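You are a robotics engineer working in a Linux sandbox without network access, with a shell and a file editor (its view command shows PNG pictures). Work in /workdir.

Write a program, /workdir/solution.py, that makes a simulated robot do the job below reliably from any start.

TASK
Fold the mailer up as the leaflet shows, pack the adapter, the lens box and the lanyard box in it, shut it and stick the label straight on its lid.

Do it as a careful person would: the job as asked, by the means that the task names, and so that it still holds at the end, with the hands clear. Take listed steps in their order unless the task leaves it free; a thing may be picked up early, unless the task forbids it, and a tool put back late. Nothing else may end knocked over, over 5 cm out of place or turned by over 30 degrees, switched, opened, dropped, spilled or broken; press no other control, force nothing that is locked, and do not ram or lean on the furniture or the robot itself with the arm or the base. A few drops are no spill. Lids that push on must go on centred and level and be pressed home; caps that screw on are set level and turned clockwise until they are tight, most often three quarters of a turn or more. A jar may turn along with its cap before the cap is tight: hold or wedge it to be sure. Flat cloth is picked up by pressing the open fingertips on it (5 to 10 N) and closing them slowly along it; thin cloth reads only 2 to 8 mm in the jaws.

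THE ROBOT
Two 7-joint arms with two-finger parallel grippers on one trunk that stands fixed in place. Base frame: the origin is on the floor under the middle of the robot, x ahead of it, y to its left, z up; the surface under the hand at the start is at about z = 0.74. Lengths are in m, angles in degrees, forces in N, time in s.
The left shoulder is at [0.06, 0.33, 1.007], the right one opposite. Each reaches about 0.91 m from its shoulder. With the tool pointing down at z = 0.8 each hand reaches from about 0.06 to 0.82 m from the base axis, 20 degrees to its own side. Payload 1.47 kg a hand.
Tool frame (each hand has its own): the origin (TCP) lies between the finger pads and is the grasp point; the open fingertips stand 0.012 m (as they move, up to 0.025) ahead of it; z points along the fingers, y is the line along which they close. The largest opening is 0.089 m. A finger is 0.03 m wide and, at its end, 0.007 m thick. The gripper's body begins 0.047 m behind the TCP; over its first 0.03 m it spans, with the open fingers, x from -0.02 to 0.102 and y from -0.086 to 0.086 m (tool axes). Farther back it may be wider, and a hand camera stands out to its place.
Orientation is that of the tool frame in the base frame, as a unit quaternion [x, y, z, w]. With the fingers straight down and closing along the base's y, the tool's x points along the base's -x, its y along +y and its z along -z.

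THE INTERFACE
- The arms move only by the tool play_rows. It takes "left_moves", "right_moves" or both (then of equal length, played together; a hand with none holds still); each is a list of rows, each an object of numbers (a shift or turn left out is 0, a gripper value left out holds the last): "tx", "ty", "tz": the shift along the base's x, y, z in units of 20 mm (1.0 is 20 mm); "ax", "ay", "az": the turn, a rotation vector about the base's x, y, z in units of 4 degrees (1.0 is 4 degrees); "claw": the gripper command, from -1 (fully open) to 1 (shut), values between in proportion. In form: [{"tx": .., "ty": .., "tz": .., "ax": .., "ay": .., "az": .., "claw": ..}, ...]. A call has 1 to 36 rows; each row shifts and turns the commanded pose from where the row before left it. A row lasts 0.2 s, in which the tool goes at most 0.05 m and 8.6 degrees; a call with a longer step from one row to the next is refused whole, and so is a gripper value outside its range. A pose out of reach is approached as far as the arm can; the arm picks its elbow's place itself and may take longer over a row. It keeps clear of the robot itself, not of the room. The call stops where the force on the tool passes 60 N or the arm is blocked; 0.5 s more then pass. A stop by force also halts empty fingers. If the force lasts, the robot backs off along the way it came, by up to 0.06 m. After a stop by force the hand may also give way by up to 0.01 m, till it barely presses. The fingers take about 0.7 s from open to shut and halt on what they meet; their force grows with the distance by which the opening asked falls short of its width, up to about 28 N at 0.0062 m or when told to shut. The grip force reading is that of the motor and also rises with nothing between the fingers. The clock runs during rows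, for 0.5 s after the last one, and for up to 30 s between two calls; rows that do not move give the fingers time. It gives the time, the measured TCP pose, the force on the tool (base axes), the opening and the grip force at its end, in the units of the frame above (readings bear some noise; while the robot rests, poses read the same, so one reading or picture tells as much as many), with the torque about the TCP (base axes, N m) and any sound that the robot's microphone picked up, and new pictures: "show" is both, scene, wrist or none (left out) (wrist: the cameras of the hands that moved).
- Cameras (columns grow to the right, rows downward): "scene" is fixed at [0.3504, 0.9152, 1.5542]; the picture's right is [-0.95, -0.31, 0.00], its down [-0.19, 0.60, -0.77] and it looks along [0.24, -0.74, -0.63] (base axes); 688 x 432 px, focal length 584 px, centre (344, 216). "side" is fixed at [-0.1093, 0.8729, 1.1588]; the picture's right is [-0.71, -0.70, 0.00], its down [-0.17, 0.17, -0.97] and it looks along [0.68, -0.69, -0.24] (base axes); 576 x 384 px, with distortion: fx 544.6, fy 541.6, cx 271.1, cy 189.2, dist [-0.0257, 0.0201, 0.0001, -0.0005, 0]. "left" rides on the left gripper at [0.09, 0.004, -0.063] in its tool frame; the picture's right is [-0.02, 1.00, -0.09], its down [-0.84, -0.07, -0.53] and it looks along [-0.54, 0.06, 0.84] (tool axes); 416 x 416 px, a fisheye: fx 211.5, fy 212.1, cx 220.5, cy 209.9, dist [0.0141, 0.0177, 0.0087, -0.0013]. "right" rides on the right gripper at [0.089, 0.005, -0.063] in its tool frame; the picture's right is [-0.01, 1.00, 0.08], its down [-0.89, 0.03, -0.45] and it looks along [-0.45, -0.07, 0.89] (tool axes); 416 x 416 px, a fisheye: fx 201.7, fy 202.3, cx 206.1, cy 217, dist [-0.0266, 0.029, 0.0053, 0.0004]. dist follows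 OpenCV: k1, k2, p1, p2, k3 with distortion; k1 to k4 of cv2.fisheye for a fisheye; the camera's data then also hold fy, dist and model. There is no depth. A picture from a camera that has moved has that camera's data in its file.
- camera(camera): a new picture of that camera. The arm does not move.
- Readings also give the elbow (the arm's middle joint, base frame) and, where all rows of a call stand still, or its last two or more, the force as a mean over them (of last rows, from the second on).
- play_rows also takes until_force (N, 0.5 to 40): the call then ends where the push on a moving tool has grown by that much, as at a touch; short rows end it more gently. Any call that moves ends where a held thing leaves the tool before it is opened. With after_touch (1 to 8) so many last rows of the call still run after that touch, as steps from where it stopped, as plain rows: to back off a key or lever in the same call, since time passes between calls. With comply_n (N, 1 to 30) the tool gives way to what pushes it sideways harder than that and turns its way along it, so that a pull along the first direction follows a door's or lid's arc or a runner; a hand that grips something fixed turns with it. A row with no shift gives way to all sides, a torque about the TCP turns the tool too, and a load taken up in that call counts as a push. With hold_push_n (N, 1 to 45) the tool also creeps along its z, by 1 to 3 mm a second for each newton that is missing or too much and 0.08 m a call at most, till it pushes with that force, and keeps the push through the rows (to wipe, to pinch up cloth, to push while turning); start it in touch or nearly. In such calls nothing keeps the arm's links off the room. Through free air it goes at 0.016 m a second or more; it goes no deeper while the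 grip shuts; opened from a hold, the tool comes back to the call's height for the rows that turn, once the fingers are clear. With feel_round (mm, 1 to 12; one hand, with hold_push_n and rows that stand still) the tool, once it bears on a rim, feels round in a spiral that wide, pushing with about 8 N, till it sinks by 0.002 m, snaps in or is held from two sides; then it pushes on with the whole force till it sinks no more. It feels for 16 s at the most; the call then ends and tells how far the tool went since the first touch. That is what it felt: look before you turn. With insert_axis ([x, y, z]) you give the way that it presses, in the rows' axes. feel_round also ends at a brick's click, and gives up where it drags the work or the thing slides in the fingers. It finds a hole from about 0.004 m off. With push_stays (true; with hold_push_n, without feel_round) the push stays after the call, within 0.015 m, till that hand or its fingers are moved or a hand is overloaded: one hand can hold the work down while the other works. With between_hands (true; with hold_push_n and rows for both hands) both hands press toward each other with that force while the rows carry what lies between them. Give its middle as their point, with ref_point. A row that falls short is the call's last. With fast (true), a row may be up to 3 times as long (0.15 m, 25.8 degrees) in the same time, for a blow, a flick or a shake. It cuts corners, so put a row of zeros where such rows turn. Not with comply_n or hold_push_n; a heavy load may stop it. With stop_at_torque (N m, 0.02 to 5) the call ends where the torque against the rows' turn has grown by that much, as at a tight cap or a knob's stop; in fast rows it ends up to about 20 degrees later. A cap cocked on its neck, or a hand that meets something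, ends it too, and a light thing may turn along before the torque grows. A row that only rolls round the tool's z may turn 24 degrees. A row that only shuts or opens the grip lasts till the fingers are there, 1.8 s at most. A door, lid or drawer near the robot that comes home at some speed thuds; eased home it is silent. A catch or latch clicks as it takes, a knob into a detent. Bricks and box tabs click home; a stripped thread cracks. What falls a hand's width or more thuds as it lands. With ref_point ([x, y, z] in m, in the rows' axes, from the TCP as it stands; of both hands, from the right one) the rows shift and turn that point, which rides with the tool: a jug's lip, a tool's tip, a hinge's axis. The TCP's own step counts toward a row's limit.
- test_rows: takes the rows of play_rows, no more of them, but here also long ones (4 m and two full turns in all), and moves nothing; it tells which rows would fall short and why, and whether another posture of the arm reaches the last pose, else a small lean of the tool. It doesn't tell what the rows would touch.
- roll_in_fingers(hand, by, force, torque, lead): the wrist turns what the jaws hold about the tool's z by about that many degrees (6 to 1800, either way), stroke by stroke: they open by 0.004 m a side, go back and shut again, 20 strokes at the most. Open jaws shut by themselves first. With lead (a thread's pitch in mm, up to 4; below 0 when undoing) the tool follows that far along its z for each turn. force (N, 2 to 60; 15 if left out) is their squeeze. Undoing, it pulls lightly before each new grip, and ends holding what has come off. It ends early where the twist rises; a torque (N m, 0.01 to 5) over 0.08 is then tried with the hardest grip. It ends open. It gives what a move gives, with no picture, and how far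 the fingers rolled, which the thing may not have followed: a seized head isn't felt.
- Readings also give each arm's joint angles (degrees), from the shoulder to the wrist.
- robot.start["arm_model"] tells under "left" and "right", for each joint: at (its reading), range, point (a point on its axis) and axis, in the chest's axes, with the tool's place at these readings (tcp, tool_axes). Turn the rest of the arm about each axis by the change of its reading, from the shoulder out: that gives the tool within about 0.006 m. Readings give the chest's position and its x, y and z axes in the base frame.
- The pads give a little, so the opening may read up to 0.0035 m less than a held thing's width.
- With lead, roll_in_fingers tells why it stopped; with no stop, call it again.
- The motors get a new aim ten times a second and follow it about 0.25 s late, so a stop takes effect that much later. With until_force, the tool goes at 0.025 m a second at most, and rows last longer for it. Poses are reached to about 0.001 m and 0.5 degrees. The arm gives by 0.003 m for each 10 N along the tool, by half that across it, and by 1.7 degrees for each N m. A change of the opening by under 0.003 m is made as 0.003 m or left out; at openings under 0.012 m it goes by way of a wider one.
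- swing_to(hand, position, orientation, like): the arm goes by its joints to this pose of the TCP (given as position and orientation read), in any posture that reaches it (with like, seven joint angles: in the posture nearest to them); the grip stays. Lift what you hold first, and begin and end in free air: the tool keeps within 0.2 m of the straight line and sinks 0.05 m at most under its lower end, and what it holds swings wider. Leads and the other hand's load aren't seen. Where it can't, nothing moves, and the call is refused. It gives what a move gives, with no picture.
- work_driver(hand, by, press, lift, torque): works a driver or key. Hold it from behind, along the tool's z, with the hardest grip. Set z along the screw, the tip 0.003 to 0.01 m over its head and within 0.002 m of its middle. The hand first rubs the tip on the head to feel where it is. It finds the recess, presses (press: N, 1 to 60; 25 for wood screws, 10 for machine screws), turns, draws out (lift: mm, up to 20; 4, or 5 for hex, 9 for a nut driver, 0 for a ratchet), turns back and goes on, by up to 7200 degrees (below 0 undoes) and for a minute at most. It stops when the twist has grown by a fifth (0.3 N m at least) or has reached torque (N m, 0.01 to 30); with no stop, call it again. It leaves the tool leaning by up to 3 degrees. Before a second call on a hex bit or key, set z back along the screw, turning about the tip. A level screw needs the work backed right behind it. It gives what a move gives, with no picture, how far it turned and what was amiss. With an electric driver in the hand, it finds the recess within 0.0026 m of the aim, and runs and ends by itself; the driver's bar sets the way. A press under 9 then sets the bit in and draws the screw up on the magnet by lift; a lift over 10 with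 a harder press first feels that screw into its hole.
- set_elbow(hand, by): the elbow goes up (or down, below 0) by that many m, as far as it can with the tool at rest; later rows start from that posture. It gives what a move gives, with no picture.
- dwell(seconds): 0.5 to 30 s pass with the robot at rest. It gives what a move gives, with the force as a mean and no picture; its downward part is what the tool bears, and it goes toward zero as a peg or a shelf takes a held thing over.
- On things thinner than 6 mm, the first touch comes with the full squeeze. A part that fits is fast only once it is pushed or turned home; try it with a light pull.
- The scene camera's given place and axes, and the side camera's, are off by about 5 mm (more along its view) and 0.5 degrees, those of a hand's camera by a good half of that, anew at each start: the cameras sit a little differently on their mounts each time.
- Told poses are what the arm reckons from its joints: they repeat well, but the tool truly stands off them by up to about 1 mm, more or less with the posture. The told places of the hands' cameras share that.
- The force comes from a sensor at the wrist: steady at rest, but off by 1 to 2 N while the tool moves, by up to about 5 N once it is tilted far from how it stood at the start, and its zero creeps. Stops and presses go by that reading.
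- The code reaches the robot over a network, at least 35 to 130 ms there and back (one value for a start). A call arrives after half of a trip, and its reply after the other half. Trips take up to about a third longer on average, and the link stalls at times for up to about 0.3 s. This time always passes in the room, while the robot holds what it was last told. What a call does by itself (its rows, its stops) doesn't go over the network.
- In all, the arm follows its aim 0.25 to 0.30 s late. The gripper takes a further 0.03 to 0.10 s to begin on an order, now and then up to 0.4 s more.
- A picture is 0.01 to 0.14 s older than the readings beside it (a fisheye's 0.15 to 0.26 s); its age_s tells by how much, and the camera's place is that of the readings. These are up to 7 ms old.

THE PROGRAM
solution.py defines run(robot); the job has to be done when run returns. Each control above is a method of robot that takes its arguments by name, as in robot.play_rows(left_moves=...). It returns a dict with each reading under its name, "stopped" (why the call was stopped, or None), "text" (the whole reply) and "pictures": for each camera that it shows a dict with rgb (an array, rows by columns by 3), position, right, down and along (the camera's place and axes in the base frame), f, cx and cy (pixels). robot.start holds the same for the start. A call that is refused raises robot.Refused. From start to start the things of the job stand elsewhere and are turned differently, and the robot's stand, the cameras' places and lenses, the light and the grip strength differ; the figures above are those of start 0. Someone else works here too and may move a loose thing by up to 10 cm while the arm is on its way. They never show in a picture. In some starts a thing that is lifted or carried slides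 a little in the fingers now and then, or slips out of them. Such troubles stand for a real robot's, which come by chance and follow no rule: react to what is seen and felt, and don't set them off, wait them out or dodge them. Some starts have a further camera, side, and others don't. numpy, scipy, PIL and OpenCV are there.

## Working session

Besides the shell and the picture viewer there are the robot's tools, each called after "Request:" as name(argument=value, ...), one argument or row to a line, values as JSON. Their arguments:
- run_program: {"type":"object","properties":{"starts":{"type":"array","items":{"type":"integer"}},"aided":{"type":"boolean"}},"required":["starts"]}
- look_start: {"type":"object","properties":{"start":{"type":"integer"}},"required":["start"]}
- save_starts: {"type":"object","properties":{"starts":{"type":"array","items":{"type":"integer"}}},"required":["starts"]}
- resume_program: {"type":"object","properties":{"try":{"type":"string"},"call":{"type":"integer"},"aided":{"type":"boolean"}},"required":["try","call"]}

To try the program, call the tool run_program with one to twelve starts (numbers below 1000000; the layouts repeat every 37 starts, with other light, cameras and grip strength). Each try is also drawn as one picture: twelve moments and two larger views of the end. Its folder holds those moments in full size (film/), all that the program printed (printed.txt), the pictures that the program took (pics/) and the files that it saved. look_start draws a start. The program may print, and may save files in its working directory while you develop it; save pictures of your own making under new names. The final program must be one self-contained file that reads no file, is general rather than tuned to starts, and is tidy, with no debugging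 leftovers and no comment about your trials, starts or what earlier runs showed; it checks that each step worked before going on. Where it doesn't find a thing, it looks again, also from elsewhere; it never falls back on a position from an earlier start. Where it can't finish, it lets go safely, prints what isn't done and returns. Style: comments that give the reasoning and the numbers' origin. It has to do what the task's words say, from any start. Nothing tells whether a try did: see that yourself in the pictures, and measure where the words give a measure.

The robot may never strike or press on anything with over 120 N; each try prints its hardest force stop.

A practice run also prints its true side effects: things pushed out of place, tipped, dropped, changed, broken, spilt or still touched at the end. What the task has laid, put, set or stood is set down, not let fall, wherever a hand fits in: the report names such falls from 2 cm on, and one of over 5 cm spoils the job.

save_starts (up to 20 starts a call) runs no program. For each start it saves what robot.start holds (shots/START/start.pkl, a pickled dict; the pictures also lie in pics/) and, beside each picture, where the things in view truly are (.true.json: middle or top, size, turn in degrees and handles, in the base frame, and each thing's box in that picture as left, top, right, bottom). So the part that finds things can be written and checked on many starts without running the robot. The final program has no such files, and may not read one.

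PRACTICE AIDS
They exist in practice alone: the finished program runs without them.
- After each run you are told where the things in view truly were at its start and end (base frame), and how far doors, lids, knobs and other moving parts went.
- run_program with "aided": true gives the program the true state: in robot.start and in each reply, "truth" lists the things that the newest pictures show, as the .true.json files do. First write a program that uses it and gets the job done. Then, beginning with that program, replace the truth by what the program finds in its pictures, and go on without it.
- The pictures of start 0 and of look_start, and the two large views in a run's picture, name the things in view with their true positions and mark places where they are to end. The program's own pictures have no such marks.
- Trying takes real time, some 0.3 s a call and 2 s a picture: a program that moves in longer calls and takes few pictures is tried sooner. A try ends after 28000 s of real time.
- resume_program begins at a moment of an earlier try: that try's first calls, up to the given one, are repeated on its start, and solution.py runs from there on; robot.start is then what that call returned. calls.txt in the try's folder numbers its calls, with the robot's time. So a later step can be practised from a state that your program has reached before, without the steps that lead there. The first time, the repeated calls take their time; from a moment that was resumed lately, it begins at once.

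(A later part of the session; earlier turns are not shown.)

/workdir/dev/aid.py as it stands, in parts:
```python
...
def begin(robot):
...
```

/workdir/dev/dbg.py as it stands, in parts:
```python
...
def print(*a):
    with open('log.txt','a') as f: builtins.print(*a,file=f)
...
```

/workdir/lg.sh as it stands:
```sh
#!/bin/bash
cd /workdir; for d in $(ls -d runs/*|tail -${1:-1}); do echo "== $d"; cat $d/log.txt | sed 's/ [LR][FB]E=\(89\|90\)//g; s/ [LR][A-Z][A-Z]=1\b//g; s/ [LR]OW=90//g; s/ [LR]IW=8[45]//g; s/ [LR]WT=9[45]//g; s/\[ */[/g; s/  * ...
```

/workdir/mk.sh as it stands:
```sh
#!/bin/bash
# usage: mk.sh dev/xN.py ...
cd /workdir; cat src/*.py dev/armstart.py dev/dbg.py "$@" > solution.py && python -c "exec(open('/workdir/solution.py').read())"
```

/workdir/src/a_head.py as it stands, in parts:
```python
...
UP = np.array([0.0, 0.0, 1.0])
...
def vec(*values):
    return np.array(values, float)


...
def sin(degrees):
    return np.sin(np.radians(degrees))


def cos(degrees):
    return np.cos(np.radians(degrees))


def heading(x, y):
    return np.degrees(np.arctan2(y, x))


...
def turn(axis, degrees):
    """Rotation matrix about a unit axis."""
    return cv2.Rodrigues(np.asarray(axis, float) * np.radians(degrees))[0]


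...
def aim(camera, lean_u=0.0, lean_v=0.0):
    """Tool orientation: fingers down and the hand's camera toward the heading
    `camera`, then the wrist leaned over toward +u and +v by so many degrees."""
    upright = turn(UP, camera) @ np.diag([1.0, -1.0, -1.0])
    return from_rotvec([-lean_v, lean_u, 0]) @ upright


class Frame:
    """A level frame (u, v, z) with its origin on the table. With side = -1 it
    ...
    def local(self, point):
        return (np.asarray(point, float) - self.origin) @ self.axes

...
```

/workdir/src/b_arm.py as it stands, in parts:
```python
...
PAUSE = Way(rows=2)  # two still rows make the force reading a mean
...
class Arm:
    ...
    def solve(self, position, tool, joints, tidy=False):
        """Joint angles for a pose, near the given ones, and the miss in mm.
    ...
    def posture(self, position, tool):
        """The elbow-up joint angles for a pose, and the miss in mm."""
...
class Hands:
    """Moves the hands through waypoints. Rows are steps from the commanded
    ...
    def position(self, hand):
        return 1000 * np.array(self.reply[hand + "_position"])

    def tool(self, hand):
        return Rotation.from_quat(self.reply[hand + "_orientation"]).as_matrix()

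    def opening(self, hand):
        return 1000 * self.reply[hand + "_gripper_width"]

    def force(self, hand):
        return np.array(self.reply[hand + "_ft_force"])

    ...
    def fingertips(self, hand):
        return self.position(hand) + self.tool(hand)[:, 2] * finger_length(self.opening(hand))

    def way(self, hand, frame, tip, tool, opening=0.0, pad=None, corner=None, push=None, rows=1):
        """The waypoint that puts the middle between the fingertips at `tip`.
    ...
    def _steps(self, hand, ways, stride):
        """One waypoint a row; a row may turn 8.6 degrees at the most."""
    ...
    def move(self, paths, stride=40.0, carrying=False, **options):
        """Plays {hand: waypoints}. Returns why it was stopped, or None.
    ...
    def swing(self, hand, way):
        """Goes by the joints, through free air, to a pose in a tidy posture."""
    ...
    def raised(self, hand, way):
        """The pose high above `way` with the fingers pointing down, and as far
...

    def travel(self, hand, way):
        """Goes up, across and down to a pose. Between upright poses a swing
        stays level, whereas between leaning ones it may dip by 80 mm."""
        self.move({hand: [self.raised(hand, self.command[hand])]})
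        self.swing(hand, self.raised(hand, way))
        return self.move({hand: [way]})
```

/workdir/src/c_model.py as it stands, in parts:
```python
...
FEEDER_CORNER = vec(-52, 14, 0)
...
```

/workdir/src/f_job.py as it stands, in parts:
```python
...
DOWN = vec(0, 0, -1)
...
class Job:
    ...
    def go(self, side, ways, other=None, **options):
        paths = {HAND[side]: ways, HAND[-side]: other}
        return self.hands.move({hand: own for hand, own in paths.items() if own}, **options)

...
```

```bash
cd /workdir && ./lg.sh
```

```text
== runs/055_start0
7 pinched [-0.3 0.1 0.1] [-1.3 -0.4 -0.1] 0.3 label [0. 0. 0.5] 0.0 0 [0.815, 0.818] tip [-18.4 -7.1 -0.5] feeder [-0.2 0.5 -0.5] 0.0 0
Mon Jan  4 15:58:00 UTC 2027
```

```bash
cd /workdir && python - <<'E'
s=open('src/b_arm.py').read()
i=s.index('    def travel')
s=s[:i]+'''    def across(self, hand, way):
        """Goes straight through free air, rolling the way round that keeps the
        last joint off its stops."""
        arm, joints = self.arms[hand], self.joints(hand)
        steps = self._steps(hand, [way], 40)
        for step in steps:
            joints, _ = arm.solve(step.position, step.tool, joints)
        tidy, _ = arm.posture(way.position, way.tool)
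        unwind = 360 * round((tidy[6] - joints[6]) / 360) * round(arm.axes[6] @ arm.tool[:, 2])
        stopped = self.move({hand: [step._replace(tool=step.tool @ turn(UP, unwind * count / len(steps)))
                                    for count, step in enumerate(steps, 1)]})
        print("across", hand, unwind, self.joints(hand), tidy)
        return stopped

    def travel(self, hand, way):
        """Goes up, across and down to a pose."""
        return (self.move({hand: [self.raised(hand, self.command[hand])]})
                or self.across(hand, self.raised(hand, way)) or self.move({hand: [way]}))
'''
open('src/b_arm.py','w').write(s)
E
./mk.sh dev/aid.py dev/x13.py
```

```text
(no output)
```

Request:
resume_program(
  try="033_start0",
  call=207,
  aided=true,
)

```text
start 0: the program ran to its end; ended at 394 s after 53 calls; force stops 1, the hardest at 107 N; side effects: none; picture: runs/056_start0/film.png
truly, at the start (base frame, m): mailer middle [0.585, -0.047, 0.741], turned -89.0 degrees; adapter middle [0.747, 0.438, 0.756], turned 23.0 degrees; mailer inside top [0.589, -0.047, 0.743], turned -89.0 degrees; lens box middle [0.664, 0.383, 0.754], turned 123.0 degrees; lanyard box middle [0.58, 0.317, 0.752], turned 15.0 degrees; label middle [0.601, -0.356, 0.815], turned -122.0 degrees; mailer front wall middle [0.509, -0.048, 0.741], turned to 0.0 degrees (shut 90.0, open 0.0); mailer right outer wall middle [0.586, -0.169, 0.741], turned to -0.0 degrees (shut 90.0, open 0.0); mailer right front ear middle [0.512, -0.158, 0.741], turned to -0.0 degrees (shut 90.0, open 0.0); mailer back wall middle [0.66, -0.045, 0.741], turned to -0.0 degrees (shut 90.0, open 0.0); mailer right wall top middle [0.587, -0.201, 0.741], turned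 to -0.0 degrees (shut 90.0, open 0.0); mailer right back ear middle [0.66, -0.155, 0.741], turned to 0.0 degrees (shut 90.0, open 0.0); mailer right inner wall middle [0.587, -0.233, 0.741], turned to -0.0 degrees (shut 90.0, open 0.0); mailer left front ear middle [0.509, 0.062, 0.741], turned to -0.0 degrees (shut 90.0, open 0.0); mailer left outer wall middle [0.583, 0.076, 0.741], turned to -0.0 degrees (shut 90.0, open 0.0); mailer lid middle [0.734, -0.044, 0.741], turned to -0.0 degrees (shut 90.0, open 0.0)
truly, at the end (base frame, m): mailer middle [0.472, -0.03, 0.741], turned -94.0 degrees; adapter middle [0.747, 0.438, 0.756], turned 23.0 degrees; lens box middle [0.664, 0.383, 0.754], turned 123.0 degrees; lanyard box middle [0.58, 0.317, 0.752], turned 15.0 degrees; label middle [0.473, -0.046, 0.799], turned -92.0 degrees; mailer lid middle [0.472, -0.03, 0.797], turned to 91.5 degrees (shut 90.0, open 0.0); mailer tuck flap middle [0.428, -0.027, 0.769], turned to 88.0 degrees (shut 90.0, open 0.0); mailer front wall middle [0.425, -0.027, 0.77], turned to 89.1 degrees (shut 90.0, open 0.0); mailer right wall top middle [0.466, -0.12, 0.799], turned to 94.8 degrees (shut 90.0, open 0.0); mailer back wall middle [0.518, -0.033, 0.77], turned to 91.3 degrees (shut 90.0, open 0.0); mailer right lid wing middle [0.468, -0.112, 0.776], turned to 90.7 degrees (shut 90.0, open 0.0); mailer right inner wall middle [0.466, -0.116, 0.77], turned to 84.5 degrees (shut 90.0, open 0.0); mailer right front ear middle [0.439, -0.118, 0.769], turned to 89.4 degrees (shut 90.0, open 0.0); mailer right outer wall middle [0.466, -0.123, 0.77], turned to 89.5 degrees (shut 90.0, open 0.0); mailer left wall top middle [0.478, 0.06, 0.799], turned to 94.3 degrees (shut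 90.0, open 0.0); mailer left lid wing middle [0.479, 0.048, 0.776], turned to 99.3 degrees (shut 90.0, open 0.0)
truly, parts that move: mailer front wall turns from 90 (shut) to 0 (open) degrees: 0 at the start, 0 to 89.1 on the way, 89.1 at the end; mailer right outer wall turns from 90 (shut) to 0 (open) degrees: -0 at the start, -0 to 89.5 on the way, 89.5 at the end; mailer right front ear turns from 90 (shut) to 0 (open) degrees: -0 at the start, -0 to 89.4 on the way, 89.4 at the end; mailer back wall turns from 90 (shut) to 0 (open) degrees: -0 at the start, -0 to 91.3 on the way, 91.3 at the end; mailer right wall top turns from 90 (shut) to 0 (open) degrees: -0 at the start, -0 to 94.8 on the way, 94.8 at the end; mailer right back ear turns from 90 (shut) to 0 (open) degrees: 0 at the start, 0 to 0 on the way, 0 at the end; mailer right inner wall turns from 90 (shut) to 0 (open) degrees: -0 at the start, -0 to 84.5 on the way, 84.5 at the end; mailer left front ear turns from 90 (shut) to 0 (open) degrees: -0 at the start, -0 to -0 on the way, -0 at the end
```

```bash
cd /workdir && ./lg.sh
```

```text
== runs/056_start0
7 pinched [-0.3 0.1 0.3] [1.2 1.8 -0.2] 0.3 label [0. 0. 0.5] 0.0 0 [0.815, 0.818] tip [-18.8 -6.9 -0.4] feeder [-0.2 0.5 -0.5] 0.0 0
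across left 0 [46. 61.5 1.8 57.9 -3.2 10.6 75. ] [47.4 61.4 -0.4 58.1 0.8 10.5 72.8]
12 held [-3.1 4.5 25.2] [2.4 2.6 -0.3] 0.3 label [0. 0. 0.5] 0.0 0 [0.815, 0.818] tip [-18.8 -7.2 -0.3] feeder [-0.2 0.5 -0.5] 0.0 0
 [27] STOP stopped in row 4 (left hand): the force on the tool passed its limit at 107 N (the readings are from after the stop)
30 free [-0.5 0.3 0.2] [-0.9 0. -0.3] 0.3 label [0.7 -37.7 59.5] 2.0 5 [0.872, 0.878] tip [-18. -46.8 59.4] feeder [6.1 -3.7 -0.5] 3.0 0
across left 0 [34.4 9.9 -5.4 113.9 1.1 56.3 114.3] [29.3 9.8 0. 113.9 0. 56.3 115.3]
35 over [-0.4 0. -0.1] [-1. -0.3 -0.1] 0.3 label [15.7 5.1 146. ] 2.0 10 [0.878, 0.894] tip [-2.6 -5.1 146.7] feeder [6.1 -3.7 -0.5] 3.0 0
37 near [-0.7 -0.1 -0.3] [-1.1 -0.1 -0.1] 0.3 label [15.7 5.1 74. ] 2.0 10 [0.807, 0.822] tip [-3. -4.4 75.3] feeder [6.1 -3.7 -0.5] 3.0 0
39 laid [-0.3 -0.1 0. ] [-1. -0.1 0.2] 0.3 label [15.7 5.1 71. ] 2.0 11 [0.803, 0.819] tip [-3.1 -4.6 71.7] feeder [6.1 -3.7 -0.5] 3.0 0
41 tacked [-1.5 1.3 8.6] [1.2 -0.6 -1.8] 0.3 label [15.7 5.1 71. ] 2.0 36 [0.799, 0.823] tip [-2.7 -3.5 71.1] feeder [6.1 -3.7 -0.5] 3.0 0
43 off [-1.4 1.1 8.2] [-0.9 -0.1 0. ] 5.6 label [15.9 2.1 62. ] 2.0 6 [0.799, 0.804] tip [-3. -70.6 152.1] feeder [6.1 -3.7 -0.5] 3.0 0
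45 up [-0.4 0.4 -0.1] [-0.9 -0.2 0.1] 5.6 label [15.9 2.1 59. ] 2.0 3 [0.797, 0.801] tip [-3. -70.6 152.1] feeder [6.1 -3.7 -0.5] 3.0 0
47 dab [-0.1 -0.3 6.6] [-1.1 -0.3 -0.2] 5.6 label [15.9 2.1 59. ] 2.0 3 [0.797, 0.801] tip [-2.9 -70.6 152.1] feeder [6.1 -3.7 -0.5] 3.0 0
49 up [-0.4 0.1 -0.1] [-1.3 -0.2 -0.1] 5.6 label [15.9 2.1 59. ] 2.0 3 [0.797, 0.801] tip [-2.9 -70.6 152.1] feeder [6.1 -3.7 -0.5] 3.0 0
51 dab [-0.1 0.4 6.2] [-1. -0.1 0. ] 5.6 label [15.9 2.1 59. ] 2.0 3 [0.797, 0.801] tip [-3. -70.6 152.1] feeder [6.1 -3.7 -0.5] 3.0 0
53 up [-0.7 -0.1 -0.1] [-1. -0.3 -0.2] 5.6 label [16. 1.1 59. ] 2.0 3 [0.797, 0.801] tip [-3. -70.6 152.1] feeder [6.1 -3.7 -0.5] 3.0 0
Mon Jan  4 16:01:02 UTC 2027
```

```bash
cd /workdir && tail -32 runs/056_start0/calls.txt | head -12 | cut -c1-260; ls runs/056_start0 runs/056_start0/pics | tail -40 | tr '\n' ' '
```

```text
229 352.7 s play_rows
230 354.1 s play_rows
231 355.5 s play_rows
232 356.9 s play_rows
233 358.3 s play_rows
234 359.5 s play_rows
235 362.7 s play_rows
236 364.2 s play_rows
237 364.3 s camera
238 366.5 s play_rows
239 368.9 s play_rows
240 369.9 s play_rows
runs/056_start0: calls.txt film film.png log.txt pics printed.txt solution.py  runs/056_start0/pics: 251_scene.json 251_scene.png 252_right.json 252_right.png 257_right.json 257_right.png 263_right.json 263_right.png 282_right.json 282_right.png 288_left.json 288_left.png 290_left.json 290_left.png 292_left.json 292_left.png 294_left.json 294_left.png 296_left.json 296_left.png 298_left.json 298_left.png 300_left.json 300_left.png 303_left.json 303_left.png 305_left.json 305_left.png 307_left.json 307_left.png 
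```

View /workdir/runs/056_start0/film.png

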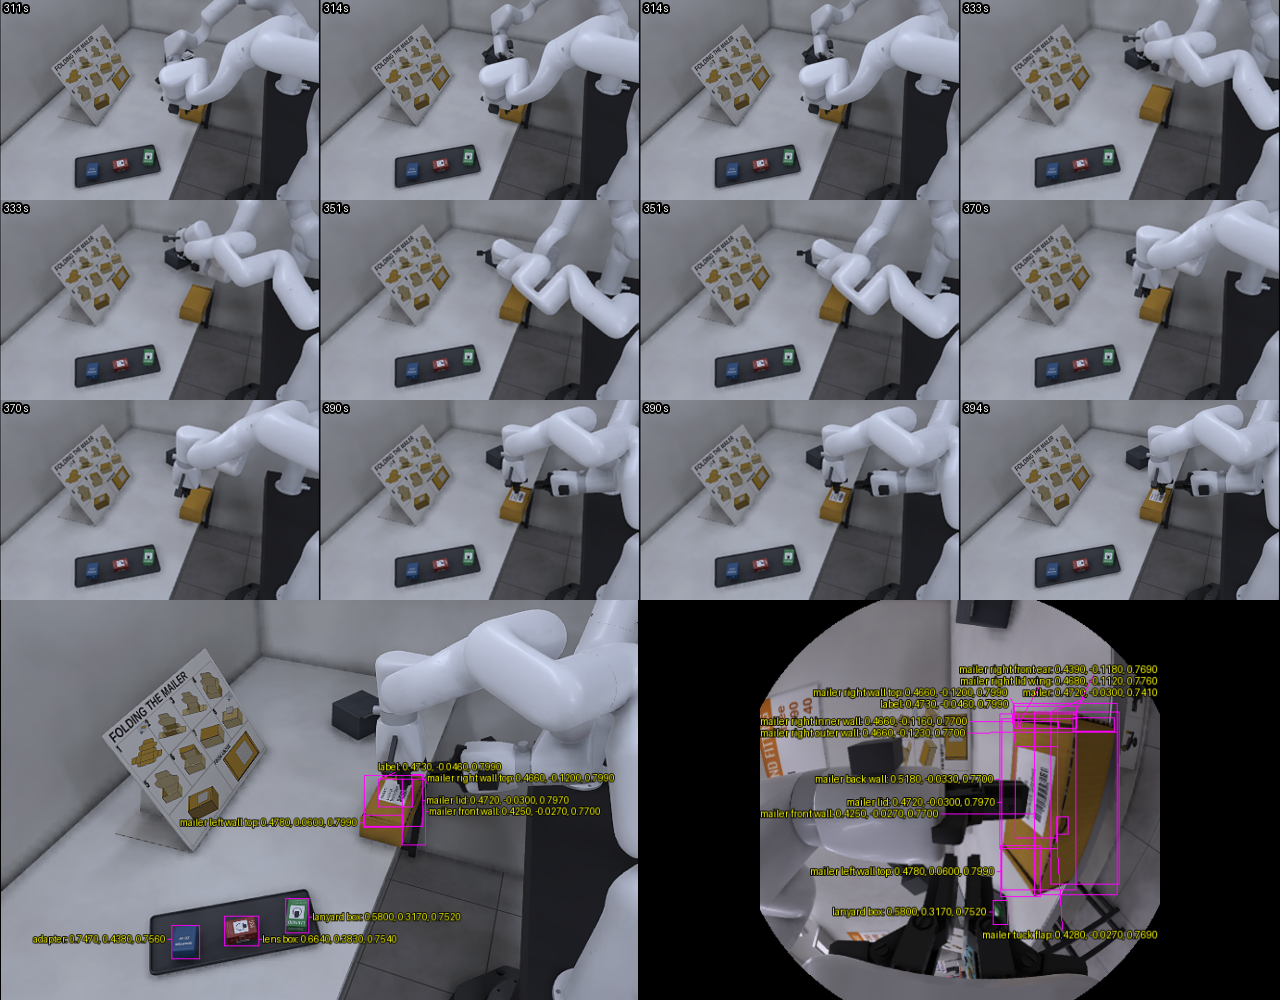

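```bash
cd /workdir && for d in runs/054*; do echo $d; cat $d/log.txt | sed 's/\[ */[/g; s/  */ /g' | cut -c1-220; done; for d in runs/043* runs/044* ; do echo $d; cat $d/log.txt | sed 's/\[ */[/g; s/  */ /g' | cut -c1-200 | tail -7; done
```

```text
runs/054_start0
[-3.3 5.1 26.1]
26 42 [-4.4 13.1 -40.2] [-807.7 367.9 100. ] w0.3 [-14.4 -7.2 6.1] 32.2
28 44 [-4.5 12.5 -41.5] [-778. 339.3 180. ] w0.3 [-14.5 -7. 7.2] 32.5
30 48 [-6.1 16.4 -44.8] [-903.1 331.9 240. ] w0.3 [-14.6 -6.5 8.3] 33.0
32 0 [-0.2 -0. -0.1] [22.3 2.1 -40. ] w0.3 [-17.4 -6.4 32.6] 26.2
24 end [0.1 -0.6 -0.4] 0.3 label [0.8 0.5 31.5] 0.0 5 tip [-17.4 -6.4 32.6] feeder [4.2 -3.2 -0.5] 2.0 0
runs/054_start1
[-8.1 2.8 22.6]
16 28 [4.8 10.7 -25.9] [-546.7 145.2 -210. ] w0.8 [-18.6 -8.2 0.1] 23.7
18 31 [5.7 11.9 -28.2] [-637.4 161.9 -260. ] w0.8 [-18.8 -8.6 0.2] 24.4
20 33 [5.6 11.2 -30.9] [-671.7 209.1 -180. ] w0.8 [-18.7 -10. 0.3] 24.5
22 0 [0.2 0. 0. ] [17. 14.5 50. ] w0.5 [-18.7 -6.1 22.4] 23.2
19 end [0.2 0. -0.1] 0.5 label [0. 0. 21.5] 0.0 6 tip [-18.7 -6.1 22.4] feeder [1. -4.5 0.5] -1.0 0
runs/054_start3
[-4.6 5.5 25.5]
10 22 [7.6 6.9 -19.9] [-570.8 65.3 0. ] w0.7 [-17.6 -7.1 -0.5] 25.9
12 27 [8.6 8.9 -24. ] [-630.4 86.5 -120. ] w0.7 [-17.6 -7.1 -0.4] 26.3
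14 30 [8.7 9.5 -27.4] [-722.5 82.3 -230. ] w0.7 [-18. -7.9 -0.3] 26.4
16 0 [-0.2 0. 0. ] [-148.2 -11.1 -40. ] w0.5 [-18.3 -6.5 16.7] 25.4
16 end [-0.2 0.2 1. ] 0.5 label [-0.8 0.6 15.5] 1.0 7 tip [-18.3 -6.5 16.7] feeder [0. -1. -0.5] 0.0 0
runs/054_start40
[-2.1 3.2 25. ]
6 15 [2.4 2.1 -14.7] [-302.4 84. 260. ] w0.9 [-18.3 -7.4 -0.8] 24.9
8 21 [4.2 4.1 -20.3] [-402.4 86. 150. ] w0.9 [-18.5 -7.4 -0.8] 25.4
10 0 [-0.2 0.2 -0.2] [17.5 -26.3 0. ] w0.3 [-18. -7.4 7.6] 24.2
13 end [-0.1 0.1 0. ] 0.3 label [0.8 -0.6 6.5] 0.0 6 tip [-18. -7.4 7.6] feeder [0. -1. -0.5] 0.0 0
runs/043_start15
14 pull 10 [5.2 -24.3 76.3] 0.4 [10.1 9.7 1. ] label [8. -4.2 76. ] -6.0 0 [0.821, 0.823] [0.597, -0.161, 0.783]
16 pull 15 [3.8 -27.2 76. ] 0.4 [9.9 13.4 0.3] label [7.7 -6.4 76. ] -8.0 0 [0.821, 0.823] [0.595, -0.164, 0.783]
18 pull 20 [2.5 -30.6 76.3] 0.4 [9.2 17. -1. ] label [6.9 -9.5 76. ] -10.0 0 [0.821, 0.823] [0.593, -0.167, 0.783]
20 pull 25 [0.9 -34.2 76.5] 0.8 [8.6 19.7 -1.8] label [6.9 -13.1 76. ] -12.0 0 [0.821, 0.823] [0.591, -0.169, 0.783]
22 pull 35 [-1.6 -42.9 76.4] 0.4 [5.4 22.8 -2.1] label [5.2 -19.2 76. ] -15.0 0 [0.821, 0.823] [0.586, -0.175, 0.783]
24 pull 45 [-3.5 -53.4 78.1] 0.8 [2.7 19.2 -3.7] label [5.4 -24.2 77. ] -17.0 0 [0.821, 0.825] [0.583, -0.18, 0.783]
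26 pull 60 [0.4 -79.5 76.1] 0.4 [2.2 -2.1 1.1] label [11.4 -47.5 75. ] -20.0 1 [0.82, 0.822] [0.59, -0.175, 0.783]
runs/043_start31
7 pinched [0.5 -19.5 75.8] 0.3 [2.6 -2.4 0.3] label [0. 0. 76.] 0.0 0 [0.82, 0.822] [0.577, -0.228, 0.782]
[-14. 0.4 5.2] [45.7 50.4 1.7 67.4 -2. 45.3 1.2]
[-19.6 21.4 37.7]
12 lift 5 [3.6 -18.1 76.9] 0.3 [8.5 6.5 -12.7] label [3.9 1.7 77. ] -1.0 0 [0.82, 0.824] [0.579, -0.231, 0.782]
14 lift 10 [3.7 -17.3 80.7] 2.0 [10.7 13.3 -19.9] label [2.9 2.1 80. ] -1.0 0 [0.82, 0.829] [0.579, -0.232, 0.782]
16 lift 15 [3.7 -18.7 83.7] 2.7 [11.2 9.9 -22.2] label [3.9 1.7 83. ] -3.0 1 [0.821, 0.835] [0.579, -0.235, 0.782]
18 lift 20 [0.3 -19.3 99.5] 0.3 [1.5 0.2 0.1] label [2. 2.4 98. ] -2.0 3 [0.837, 0.848] [0.579, -0.235, 0.782]
runs/044_start31
13 down 20 [0.3 -9.7 75.4] 0.3 [1.8 -1.3 16.5] label [0. 0. 76.] 0.0 0 [0.82, 0.821] [0.577, -0.228, 0.782]
15 down 26 [0.5 -9.8 75.4] 0.3 [1.8 -1.1 20.2] label [0. 0. 76.] 0.0 0 [0.82, 0.821] [0.577, -0.228, 0.782]
17 down 32 [0.5 -10. 75.3] 0.3 [1.9 -0.4 25.8] label [0. 0. 75.] 0.0 0 [0.82, 0.821] [0.577, -0.228, 0.782]
19 down 38 [0.3 -10.2 75.4] 0.3 [2.6 0.4 30.5] label [0. 0. 75.] 0.0 0 [0.82, 0.821] [0.577, -0.228, 0.782]
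21 down 44 [0.3 -10.3 75.4] 0.3 [2. 0.2 34.9] label [0. 0. 75.] 0.0 0 [0.82, 0.821] [0.577, -0.228, 0.782]
23 back [0.5 -10.1 75.2] 0.3 [3.4 -1.3 0.2] label [0. 0. 76.] 0.0 0 [0.82, 0.822] [0.577, -0.228, 0.782]
25 lift [-0.5 -13.9 75.3] 0.3 [2.7 5.1 -9.6] label [-1.4 -3.7 76. ] -1.0 0 [0.82, 0.822] [0.573, -0.229, 0.782]
```

```bash
cd /workdir
cat > dev/x15.py <<'E'
def lab():
    l=SPY.T['label']; return Frame(np.r_[1000*np.array(l['centre'][:2]),SPY.z0+75.5],l['yaw'])
def run(robot):
    J=begin(robot); J.guard=0; SPY.camera(camera='scene'); SPY.camera(camera='right'); G=lab()
    def note(t):
        SPY.camera(camera='right'); l=SPY.T['label']; f=SPY.T.get('label feeder',l)
        print(SPY.n,t,H.force("right")@G.axes,H.opening("right"),"label",G.local(1000*np.array(l['centre'])),l['yaw']-G.yaw,l['tilt'],'tip',G.local(H.fingertips('right')),'feeder',G.local(1000*np.array(f['centre']))-(0,53,-38),f['yaw']-G.yaw,f['tilt'])
    def w(v,z=0,o=0,a=6,u=-18,**k): return H.way('right',G,vec(u,v,z),aim(0,0,a-90),o,**k)
    H.swing('right',w(-80,50,20,35)); J.go(1,[w(-45,6,20),PAUSE]); f0=H.force('right')
    J.go(1,[w(-6.5,0,20,rows=4),w(-6.5,rows=4),PAUSE])
    d=(FEEDER_CORNER-G.local(H.arms['left'].shoulder))[:2]; print('dist',np.linalg.norm(d))
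    toward=min(50,heading(*d))
    spot=vec(-45-15*sin(toward)-5*cos(toward),10,0); finger=turn(UP,toward)@aim(90,-50)
    def holding(z,**k): return H.way('left',G,spot+z*UP,finger,corner=DOWN,**k)
    H.travel('left',holding(25)); P=28; J.go(-1,[holding(0,rows=4),holding(0,push=P*vec(0,0.25,-1),rows=8),PAUSE]); print(H.force('left'))
    z=4; z0=H.fingertips('right')[2]
    for i in range(40):
        up=H.fingertips('right')[2]-z0
        if up>1.5: P+=2; st=J.go(-1,[holding(0,push=P*vec(0,0.25,-1),rows=2),PAUSE])
        else: z+=2; st=J.go(1,[w(-6.5-0.3*z,z,rows=2),PAUSE])
        f=np.linalg.norm(H.force('right')-f0); 
        if f>28 or f<4 or st: print(f"{z} P{P} {f:.0f} {(H.force('right')-f0)@G.axes} w{H.opening('right'):.1f} {G.local(H.fingertips('right'))} L {H.force('left')@G.axes} err {H.command['left'].position-H.position('left')}")
        if st or not 4<f<56: break
    note('end'); print(H.joints('left'))
E
./mk.sh dev/aid.py dev/x15.py
```

```text
(no output)
```

Request:
run_program(
  starts=[0,37,74],
  aided=true,
)

```text
start 0: the program ran to its end; ended at 47 s after 30 calls; force stops 1, the hardest at 60 N; side effects: wo label feed is still touched; wo label is still touched; picture: runs/057_start0/film.png
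truly, at the start (base frame, m): mailer middle [0.585, -0.047, 0.741], turned -89.0 degrees; adapter middle [0.747, 0.438, 0.756], turned 23.0 degrees; mailer inside top [0.589, -0.047, 0.743], turned -89.0 degrees; lens box middle [0.664, 0.383, 0.754], turned 123.0 degrees; lanyard box middle [0.58, 0.317, 0.752], turned 15.0 degrees; label middle [0.601, -0.356, 0.815], turned -122.0 degrees; mailer front wall middle [0.509, -0.048, 0.741], turned to 0.0 degrees (shut 90.0, open 0.0); mailer right outer wall middle [0.586, -0.169, 0.741], turned to -0.0 degrees (shut 90.0, open 0.0); mailer right front ear middle [0.512, -0.158, 0.741], turned to -0.0 degrees (shut 90.0, open 0.0); mailer back wall middle [0.66, -0.045, 0.741], turned to -0.0 degrees (shut 90.0, open 0.0); mailer right wall top middle [0.587, -0.201, 0.741], turned to -0.0 degrees (shut 90.0, open 0.0); mailer right back ear middle [0.66, -0.155, 0.741], turned to 0.0 degrees (shut 90.0, open 0.0); mailer right inner wall middle [0.587, -0.233, 0.741], turned to -0.0 degrees (shut 90.0, open 0.0); mailer left front ear middle [0.509, 0.062, 0.741], turned to -0.0 degrees (shut 90.0, open 0.0); mailer left outer wall middle [0.583, 0.076, 0.741], turned to -0.0 degrees (shut 90.0, open 0.0); mailer lid middle [0.734, -0.044, 0.741], turned to -0.0 degrees (shut 90.0, open 0.0)
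truly, at the end (base frame, m): mailer middle [0.585, -0.047, 0.741], turned -89.0 degrees; adapter middle [0.747, 0.438, 0.756], turned 23.0 degrees; mailer inside top [0.589, -0.047, 0.743], turned -89.0 degrees; lens box middle [0.664, 0.383, 0.754], turned 123.0 degrees; lanyard box middle [0.58, 0.317, 0.752], turned 15.0 degrees; label middle [0.597, -0.358, 0.817], turned -122.0 degrees; label feeder middle [0.642, -0.385, 0.777], turned -122.0 degrees; mailer right inner wall middle [0.587, -0.233, 0.741], turned to -0.0 degrees (shut 90.0, open 0.0); mailer right wall top middle [0.587, -0.201, 0.741], turned to -0.0 degrees (shut 90.0, open 0.0); mailer right outer wall middle [0.586, -0.169, 0.741], turned to -0.0 degrees (shut 90.0, open 0.0); mailer right back ear middle [0.66, -0.155, 0.741], turned to 0.0 degrees (shut 90.0, open 0.0); mailer right front ear middle [0.512, -0.158, 0.741], turned to -0.0 degrees (shut 90.0, open 0.0); mailer right lid wing middle [0.735, -0.147, 0.741], turned to 0.0 degrees (shut 90.0, open 0.0); mailer back wall middle [0.66, -0.045, 0.741], turned to -0.0 degrees (shut 90.0, open 0.0); mailer lid middle [0.734, -0.044, 0.741], turned to -0.0 degrees (shut 90.0, open 0.0); mailer front wall middle [0.509, -0.048, 0.741], turned to 0.0 degrees (shut 90.0, open 0.0)
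truly, parts that move: mailer front wall turns from 90 (shut) to 0 (open) degrees: 0 at the start, 0 to 0 on the way, 0 at the end; mailer right outer wall turns from 90 (shut) to 0 (open) degrees: -0 at the start, -0 to -0 on the way, -0 at the end; mailer right front ear turns from 90 (shut) to 0 (open) degrees: -0 at the start, -0 to -0 on the way, -0 at the end; mailer back wall turns from 90 (shut) to 0 (open) degrees: -0 at the start, -0 to -0 on the way, -0 at the end; mailer right wall top turns from 90 (shut) to 0 (open) degrees: -0 at the start, -0 to -0 on the way, -0 at the end; mailer right back ear turns from 90 (shut) to 0 (open) degrees: 0 at the start, 0 to 0 on the way, 0 at the end; mailer right inner wall turns from 90 (shut) to 0 (open) degrees: -0 at the start, -0 to -0 on the way, -0 at the end; mailer left front ear turns from 90 (shut) to 0 (open) degrees: -0 at the start, -0 to -0 on the way, -0 at the end

start 37: the program ran to its end; ended at 44 s after 27 calls; force stops 1, the hardest at 60 N; side effects: wo label feed is still touched; wo label is still touched; picture: runs/057_start37/film.png
truly, at the start (base frame, m): mailer middle [0.585, -0.047, 0.741], turned -89.0 degrees; adapter middle [0.747, 0.438, 0.756], turned 23.0 degrees; mailer inside top [0.589, -0.047, 0.743], turned -89.0 degrees; lens box middle [0.664, 0.383, 0.754], turned 123.0 degrees; lanyard box middle [0.58, 0.317, 0.752], turned 15.0 degrees; label middle [0.601, -0.356, 0.815], turned -122.0 degrees; mailer right front ear middle [0.512, -0.158, 0.741], turned to -0.0 degrees (shut 90.0, open 0.0); mailer front wall middle [0.509, -0.048, 0.741], turned to 0.0 degrees (shut 90.0, open 0.0); mailer right outer wall middle [0.586, -0.169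, 0.741], turned to -0.0 degrees (shut 90.0, open 0.0); mailer right wall top middle [0.587, -0.202, 0.741], turned to -0.0 degrees (shut 90.0, open 0.0); mailer right inner wall middle [0.587, -0.233, 0.741], turned to -0.0 degrees (shut 90.0, open 0.0); mailer left front ear middle [0.509, 0.062, 0.741], turned to -0.0 degrees (shut 90.0, open 0.0); mailer right back ear middle [0.66, -0.156, 0.741], turned to 0.0 degrees (shut 90.0, open 0.0); mailer back wall middle [0.66, -0.046, 0.741], turned to -0.0 degrees (shut 90.0, open 0.0); mailer left outer wall middle [0.583, 0.076, 0.741], turned to -0.0 degrees (shut 90.0, open 0.0); mailer left wall top middle [0.582, 0.108, 0.741], turned to -0.0 degrees (shut 90.0, open 0.0)
truly, at the end (base frame, m): mailer middle [0.585, -0.047, 0.741], turned -89.0 degrees; adapter middle [0.747, 0.438, 0.756], turned 23.0 degrees; mailer inside top [0.589, -0.047, 0.743], turned -89.0 degrees; lens box middle [0.664, 0.383, 0.754], turned 123.0 degrees; lanyard box middle [0.58, 0.317, 0.752], turned 15.0 degrees; label middle [0.599, -0.36, 0.823], turned -122.0 degrees; label feeder middle [0.641, -0.387, 0.777], turned -122.0 degrees; mailer right inner wall middle [0.587, -0.233, 0.741], turned to -0.0 degrees (shut 90.0, open 0.0); mailer right wall top middle [0.587, -0.202, 0.741], turned to -0.0 degrees (shut 90.0, open 0.0); mailer right outer wall middle [0.586, -0.169, 0.741], turned to -0.0 degrees (shut 90.0, open 0.0); mailer right back ear middle [0.66, -0.156, 0.741], turned to 0.0 degrees (shut 90.0, open 0.0); mailer right front ear middle [0.512, -0.158, 0.741], turned to -0.0 degrees (shut 90.0, open 0.0); mailer right lid wing middle [0.735, -0.147, 0.741], turned to 0.0 degrees (shut 90.0, open 0.0);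 mailer back wall middle [0.66, -0.046, 0.741], turned to -0.0 degrees (shut 90.0, open 0.0); mailer lid middle [0.734, -0.044, 0.741], turned to -0.0 degrees (shut 90.0, open 0.0); mailer front wall middle [0.509, -0.048, 0.741], turned to 0.0 degrees (shut 90.0, open 0.0)
truly, parts that move: mailer right front ear turns from 90 (shut) to 0 (open) degrees: -0 at the start, -0 to -0 on the way, -0 at the end; mailer front wall turns from 90 (shut) to 0 (open) degrees: 0 at the start, 0 to 0 on the way, 0 at the end; mailer right outer wall turns from 90 (shut) to 0 (open) degrees: -0 at the start, -0 to -0 on the way, -0 at the end; mailer right wall top turns from 90 (shut) to 0 (open) degrees: -0 at the start, -0 to -0 on the way, -0 at the end; mailer right inner wall turns from 90 (shut) to 0 (open) degrees: -0 at the start, -0 to -0 on the way, -0 at the end; mailer left front ear turns from 90 (shut) to 0 (open) degrees: -0 at the start, -0 to -0 on the way, -0 at the end; mailer right back ear turns from 90 (shut) to 0 (open) degrees: 0 at the start, 0 to 0 on the way, 0 at the end; mailer back wall turns from 90 (shut) to 0 (open) degrees: -0 at the start, -0 to -0 on the way, -0 at the end

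start 74: the program ran to its end; ended at 45 s after 25 calls; force stops 0; side effects: wo label is still touched; picture: runs/057_start74/film.png
truly, at the start (base frame, m): mailer middle [0.585, -0.047, 0.741], turned -89.0 degrees; adapter middle [0.747, 0.438, 0.756], turned 23.0 degrees; mailer inside top [0.589, -0.047, 0.743], turned -89.0 degrees; lens box middle [0.664, 0.383, 0.754], turned 123.0 degrees; lanyard box middle [0.58, 0.317, 0.752], turned 15.0 degrees; label middle [0.601, -0.356, 0.815], turned -122.0 degrees; mailer left inner wall middle [0.582, 0.14, 0.741], turned to -0.0 degrees (shut 90.0, open 0.0); mailer left wall top middle [0.582, 0.108, 0.741], turned to -0.0 degrees (shut 90.0, open 0.0); mailer left front ear middle [0.509, 0.062, 0.741], turned to -0.0 degrees (shut 90.0, open 0.0); mailer left outer wall middle [0.583, 0.076, 0.741], turned to -0.0 degrees (shut 90.0, open 0.0); picking tray middle [0.68, 0.379, 0.745], turned 121.0 degrees; mailer right front ear middle [0.512, -0.158, 0.741], turned to -0.0 degrees (shut 90.0, open 0.0); mailer front wall middle [0.509, -0.048, 0.741], turned to 0.0 degrees (shut 90.0, open 0.0); mailer left back ear middle [0.657, 0.065, 0.741], turned to 0.0 degrees (shut 90.0, open 0.0); mailer right outer wall middle [0.586, -0.169, 0.741], turned to -0.0 degrees (shut 90.0, open 0.0); mailer right wall top middle [0.587, -0.201, 0.741], turned to -0.0 degrees (shut 90.0, open 0.0)
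truly, at the end (base frame, m): mailer middle [0.585, -0.047, 0.741], turned -89.0 degrees; adapter middle [0.747, 0.438, 0.756], turned 23.0 degrees; mailer inside top [0.589, -0.047, 0.743], turned -89.0 degrees; lens box middle [0.664, 0.383, 0.754], turned 123.0 degrees; lanyard box middle [0.58, 0.317, 0.752], turned 15.0 degrees; label middle [0.594, -0.356, 0.817], turned -124.0 degrees; label feeder middle [0.638, -0.386, 0.777], turned -124.0 degrees; mailer right inner wall middle [0.587, -0.233, 0.741], turned to -0.0 degrees (shut 90.0, open 0.0); mailer right wall top middle [0.587, -0.201, 0.741], turned to -0.0 degrees (shut 90.0, open 0.0); mailer right outer wall middle [0.586, -0.169, 0.741], turned to -0.0 degrees (shut 90.0, open 0.0); mailer right back ear middle [0.66, -0.155, 0.741], turned to 0.0 degrees (shut 90.0, open 0.0); mailer right front ear middle [0.512, -0.158, 0.741], turned to -0.0 degrees (shut 90.0, open 0.0); mailer right lid wing middle [0.735, -0.147, 0.741], turned to 0.0 degrees (shut 90.0, open 0.0); mailer back wall middle [0.66, -0.045, 0.741], turned to -0.0 degrees (shut 90.0, open 0.0); mailer lid middle [0.734, -0.044, 0.741], turned to -0.0 degrees (shut 90.0, open 0.0); mailer front wall middle [0.509, -0.048, 0.741], turned to 0.0 degrees (shut 90.0, open 0.0)
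truly, parts that move: mailer left inner wall turns from 90 (shut) to 0 (open) degrees: -0 at the start, -0 to -0 on the way, -0 at the end; mailer left wall top turns from 90 (shut) to 0 (open) degrees: -0 at the start, -0 to -0 on the way, -0 at the end; mailer left front ear turns from 90 (shut) to 0 (open) degrees: -0 at the start, -0 to -0 on the way, -0 at the end; mailer left outer wall turns from 90 (shut) to 0 (open) degrees: -0 at the start, -0 to -0 on the way, -0 at the end; mailer right front ear turns from 90 (shut) to 0 (open) degrees: -0 at the start, -0 to -0 on the way, -0 at the end; mailer front wall turns from 90 (shut) to 0 (open) degrees: 0 at the start, 0 to 0 on the way, 0 at the end; mailer left back ear turns from 90 (shut) to 0 (open) degrees: 0 at the start, 0 to 0 on the way, 0 at the end; mailer right outer wall turns from 90 (shut) to 0 (open) degrees: -0 at the start, -0 to -0 on the way, -0 at the end
```

```bash
cd /workdir && ./lg.sh 3
```

```text
== runs/057_start0
dist 870.8447412978616
across left 0 [22.5 72.1 52.3 53.2 -78.4 28.7 108.8] [47.6 60. -0.3 59.9 0.7 11.1 73.4]
[-7.3 6.8 23.7]
12 P28 29 [-4.8 15. -24.2] w0.8 [-17. -7.1 -0.5] L [-2.7 -12.1 25.2] err [-2.3 -0.8 -23. ]
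14 P28 34 [-6.5 17.5 -28.5] w0.8 [-17.1 -7.2 -0.5] L [-2.7 -13.2 25.6] err [-2.3 -0.8 -23. ]
16 P28 36 [-5.4 18.7 -30.4] w0.8 [-15.6 -8.3 0.4] L [-2.5 -15.2 26.8] err [-0.7 0. -23.8]
18 P28 41 [-4.5 19. -36.6] w0.3 [-14.6 -9.7 1.7] L [-1.7 -15.2 27.2] err [0.3 0.4 -24.7]
18 P30 41 [-4.2 18. -36.4] w0.3 [-14.6 -9.8 1.8] L [-2.5 -17.2 29. ] err [0. 0.4 -26.7]
18 P32 42 [-4.5 18.5 -36.9] w0.3 [-14.7 -10. 1.8] L [-3.2 -19.7 31.3] err [0. 0.5 -28.4]
18 P34 42 [-4.4 18.5 -37.1] w0.3 [-14.7 -10.2 1.5] L [-3.4 -21.5 33.2] err [0. 0.4 -30.1]
18 P36 42 [-4.5 18.3 -37.2] w0.3 [-14.3 -10.4 1.1] L [-3.5 -22.6 34.3] err [0. 0.4 -31.7]
18 P38 41 [-4.1 17.6 -37.3] w0.3 [-14.4 -10.5 0.9] L [-3.4 -23.8 36.5] err [0.2 0.7 -33.4]
18 P40 42 [-4.4 18.1 -38. ] w0.3 [-14.3 -10.7 0.8] L [-4. -25.1 37.8] err [0.2 0.6 -35.1]
18 P42 42 [-4.1 17.6 -38.2] w0.3 [-14.1 -10.8 0.8] L [-4.1 -27.3 40.2] err [0.4 0.8 -36.7]
20 P42 45 [-4.5 19.1 -40.6] w0.3 [-14.3 -10.7 1.3] L [-3.7 -26.1 40.4] err [0. 1. -37.2]
20 P44 45 [-4.6 18.6 -40.4] w0.3 [-14.2 -11. 1.2] L [-4.1 -28.2 42.5] err [0. 0.8 -38.7]
20 P46 45 [-4.2 18.2 -40.5] w0.3 [-14.1 -11.2 1.2] L [-4.7 -30.9 44.8] err [0.1 1. -40.4]
20 P48 45 [-4.3 18.3 -41.3] w0.3 [-14.1 -11.6 0.8] L [-4.7 -31.1 45.8] err [0.3 0.5 -41.8]
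20 P50 46 [-4. 17.9 -41.8] w0.3 [-13.9 -11.8 0.4] L [-5.5 -33.6 48.4] err [0.5 0.7 -43.2]
 [29] STOP stopped in row 3 (left hand): the force on the tool passed its limit at 60 N (the readings are from after the stop)
22 P50 4 [1.2 -0.9 -4.1] w0.3 [-13.4 -12.1 -0.3] L [0.1 -0.3 0.6] err [0. 0. 0.]
30 end [1.5 -1.5 -4.4] 0.3 label [3.8 -2.3 1.5] 0.0 0 tip [-13.4 -12.1 -0.3] feeder [2.9 -2.9 -0.5] 0.0 0
[16.7 90.1 71.9 49.5 -62. 24.2 71.2]
== runs/057_start37
dist 870.785981817487
across left 0 [29. 65.8 33.3 55.1 -57.3 20.3 103.8] [47.6 60. -0.3 59.9 0.7 11.1 73.4]
[-8.7 8.1 24.4]
12 P28 31 [-5.1 15.5 -26.9] w0.8 [-15.8 -6.7 0. ] L [-1.2 -15. 25.8] err [-1.8 0.6 -24.7]
14 P28 38 [-4. 14.9 -34.9] w0.8 [-15.1 -7.4 0.9] L [-0.1 -12.9 26.4] err [-0.9 0.9 -25.4]
16 P28 40 [-3.8 16. -36.9] w0.8 [-14.2 -8.4 2.4] L [0.1 -14.2 28. ] err [-0.3 1.7 -27. ]
16 P30 40 [-3.2 15.8 -37. ] w0.8 [-14.2 -8.6 2.3] L [-0.4 -15.8 29.5] err [-0.5 1.9 -28.9]
16 P32 41 [-3.9 16. -38. ] w0.8 [-14.2 -8.8 2. ] L [-0.4 -17.6 31.4] err [-0.4 1.8 -30.5]
16 P34 41 [-3. 14.9 -37.6] w0.8 [-14.4 -9. 1.8] L [-1. -19. 33.4] err [-0.3 1.6 -32.1]
16 P36 42 [-3.5 16.2 -38.8] w0.8 [-14.5 -9.2 1.6] L [-1.6 -21.9 36. ] err [-0.4 1.4 -33.7]
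16 P38 42 [-3.5 15.5 -38.7] w0.8 [-14.6 -9.4 1.4] L [-1.6 -22.6 36.8] err [-0.5 1.3 -35.4]
16 P40 42 [-3.1 15.2 -38.9] w0.8 [-14.4 -9.4 1.3] L [-2.4 -24.3 39. ] err [-0.6 1.3 -37.3]
16 P42 44 [-4.3 17.1 -40.1] w0.8 [-14.2 -9.6 1.1] L [-3.3 -27.6 41.7] err [-0.7 1.3 -39.1]
18 P42 46 [-4.1 18.6 -42.4] w0.5 [-14.2 -9.4 1.5] L [-3.2 -26.6 41.5] err [-0.9 1.4 -39.4]
18 P44 48 [-4.6 18.8 -43.5] w0.5 [-14.3 -9.6 1.1] L [-2.8 -28.3 43.8] err [-0.8 1.1 -40.8]
20 P44 53 [-6. 22.9 -47. ] w0.5 [-14.4 -9. 2. ] L [-2.6 -27.6 43.9] err [-1.2 1.4 -41.3]
 [26] STOP stopped in row 2 (left hand): the force on the tool passed its limit at 60 N (the readings are from after the stop)
20 P46 1 [0.4 -1.3 0.2] w0.5 [-14.2 -6.4 9.3] L [0.3 -0.4 0.2] err [0. 0. 0.]
27 end [0.3 -0.4 0.4] 0.5 label [3.6 -0.1 7.5] 0.0 7 tip [-14.2 -6.4 9.3] feeder [5.1 -2.7 -0.5] 0.0 0
[19.2 83.7 58.6 51.1 -41.1 19.3 63.8]
== runs/057_start74
dist 871.001739362409
across left -360 [48.4 59.4 -1.5 61.1 3.8 10.6 71.4] [47.6 60. -0.3 59.9 0.8 11. 73.4]
[-7.4 7.9 28. ]
10 P28 29 [-4.9 14.8 -24.5] w0.3 [-17.2 -6.8 0.1] L [-3.1 -12.4 29. ] err [-1.6 -0.4 -27.1]
12 P28 33 [-5.4 16.2 -28.8] w0.3 [-17.3 -7. 0.1] L [-4.2 -14. 29.5] err [-1.6 -0.3 -27.1]
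14 P28 37 [-4.4 17.9 -31.9] w0.3 [-15.7 -8.3 -0.1] L [-2.8 -14.2 29.6] err [-0.2 0.6 -27.1]
16 P28 39 [-3.1 17.3 -34.3] w0.3 [-15.3 -9.2 0.3] L [-2.7 -15.9 29.9] err [0.8 0.9 -27.1]
18 P28 42 [-4.7 19.1 -36.9] w0.3 [-14.5 -9.9 -0.1] L [-2.7 -18.2 30.8] err [1.6 1.1 -27.3]
20 P28 44 [-4.3 19.2 -39.5] w0.3 [-13.7 -10.6 1.8] L [-2.1 -17.4 31.4] err [1.8 1.9 -28.5]
20 P30 45 [-4.7 19.7 -40.7] w0.3 [-13.9 -11.2 1.3] L [-2.4 -18.1 33.3] err [1.7 1.8 -30. ]
22 P30 45 [-4.2 18.7 -41. ] w0.3 [-13.5 -11.5 2.2] L [-1.7 -17.6 33.6] err [2.1 2.1 -31. ]
22 P32 45 [-3.3 18.2 -41. ] w0.3 [-13.3 -12.2 2.1] L [-2.5 -18.5 35.3] err [1.5 2.1 -33.1]
22 P34 46 [-3.8 18.5 -41.9] w0.3 [-13.5 -12.5 1.8] L [-2.7 -20.6 37.4] err [1.3 1.8 -34.9]
22 P36 46 [-3.7 17.8 -42.7] w0.3 [-13.7 -13.1 1.6] L [-2.9 -21.8 39.4] err [0.9 1.8 -36.1]
 [24] STOP stopped in row 4 (left hand): the arm was blocked (hand on something outside)
22 P38 5 [0. -0.2 -5.4] w0.3 [-13.6 -13.7 -0.1] L [-0.3 -0.2 1.7] err [0. 0. 0.]
25 end [-0.9 -1.7 -2.4] 0.3 label [3.7 -5.9 1.5] -2.0 0 tip [-13.6 -13.7 -0.1] feeder [5.8 -5.7 -0.5] -2.0 0
[28.3 72.8 35.1 54.9 8.1 14.3 37.6]
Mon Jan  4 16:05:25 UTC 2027
```

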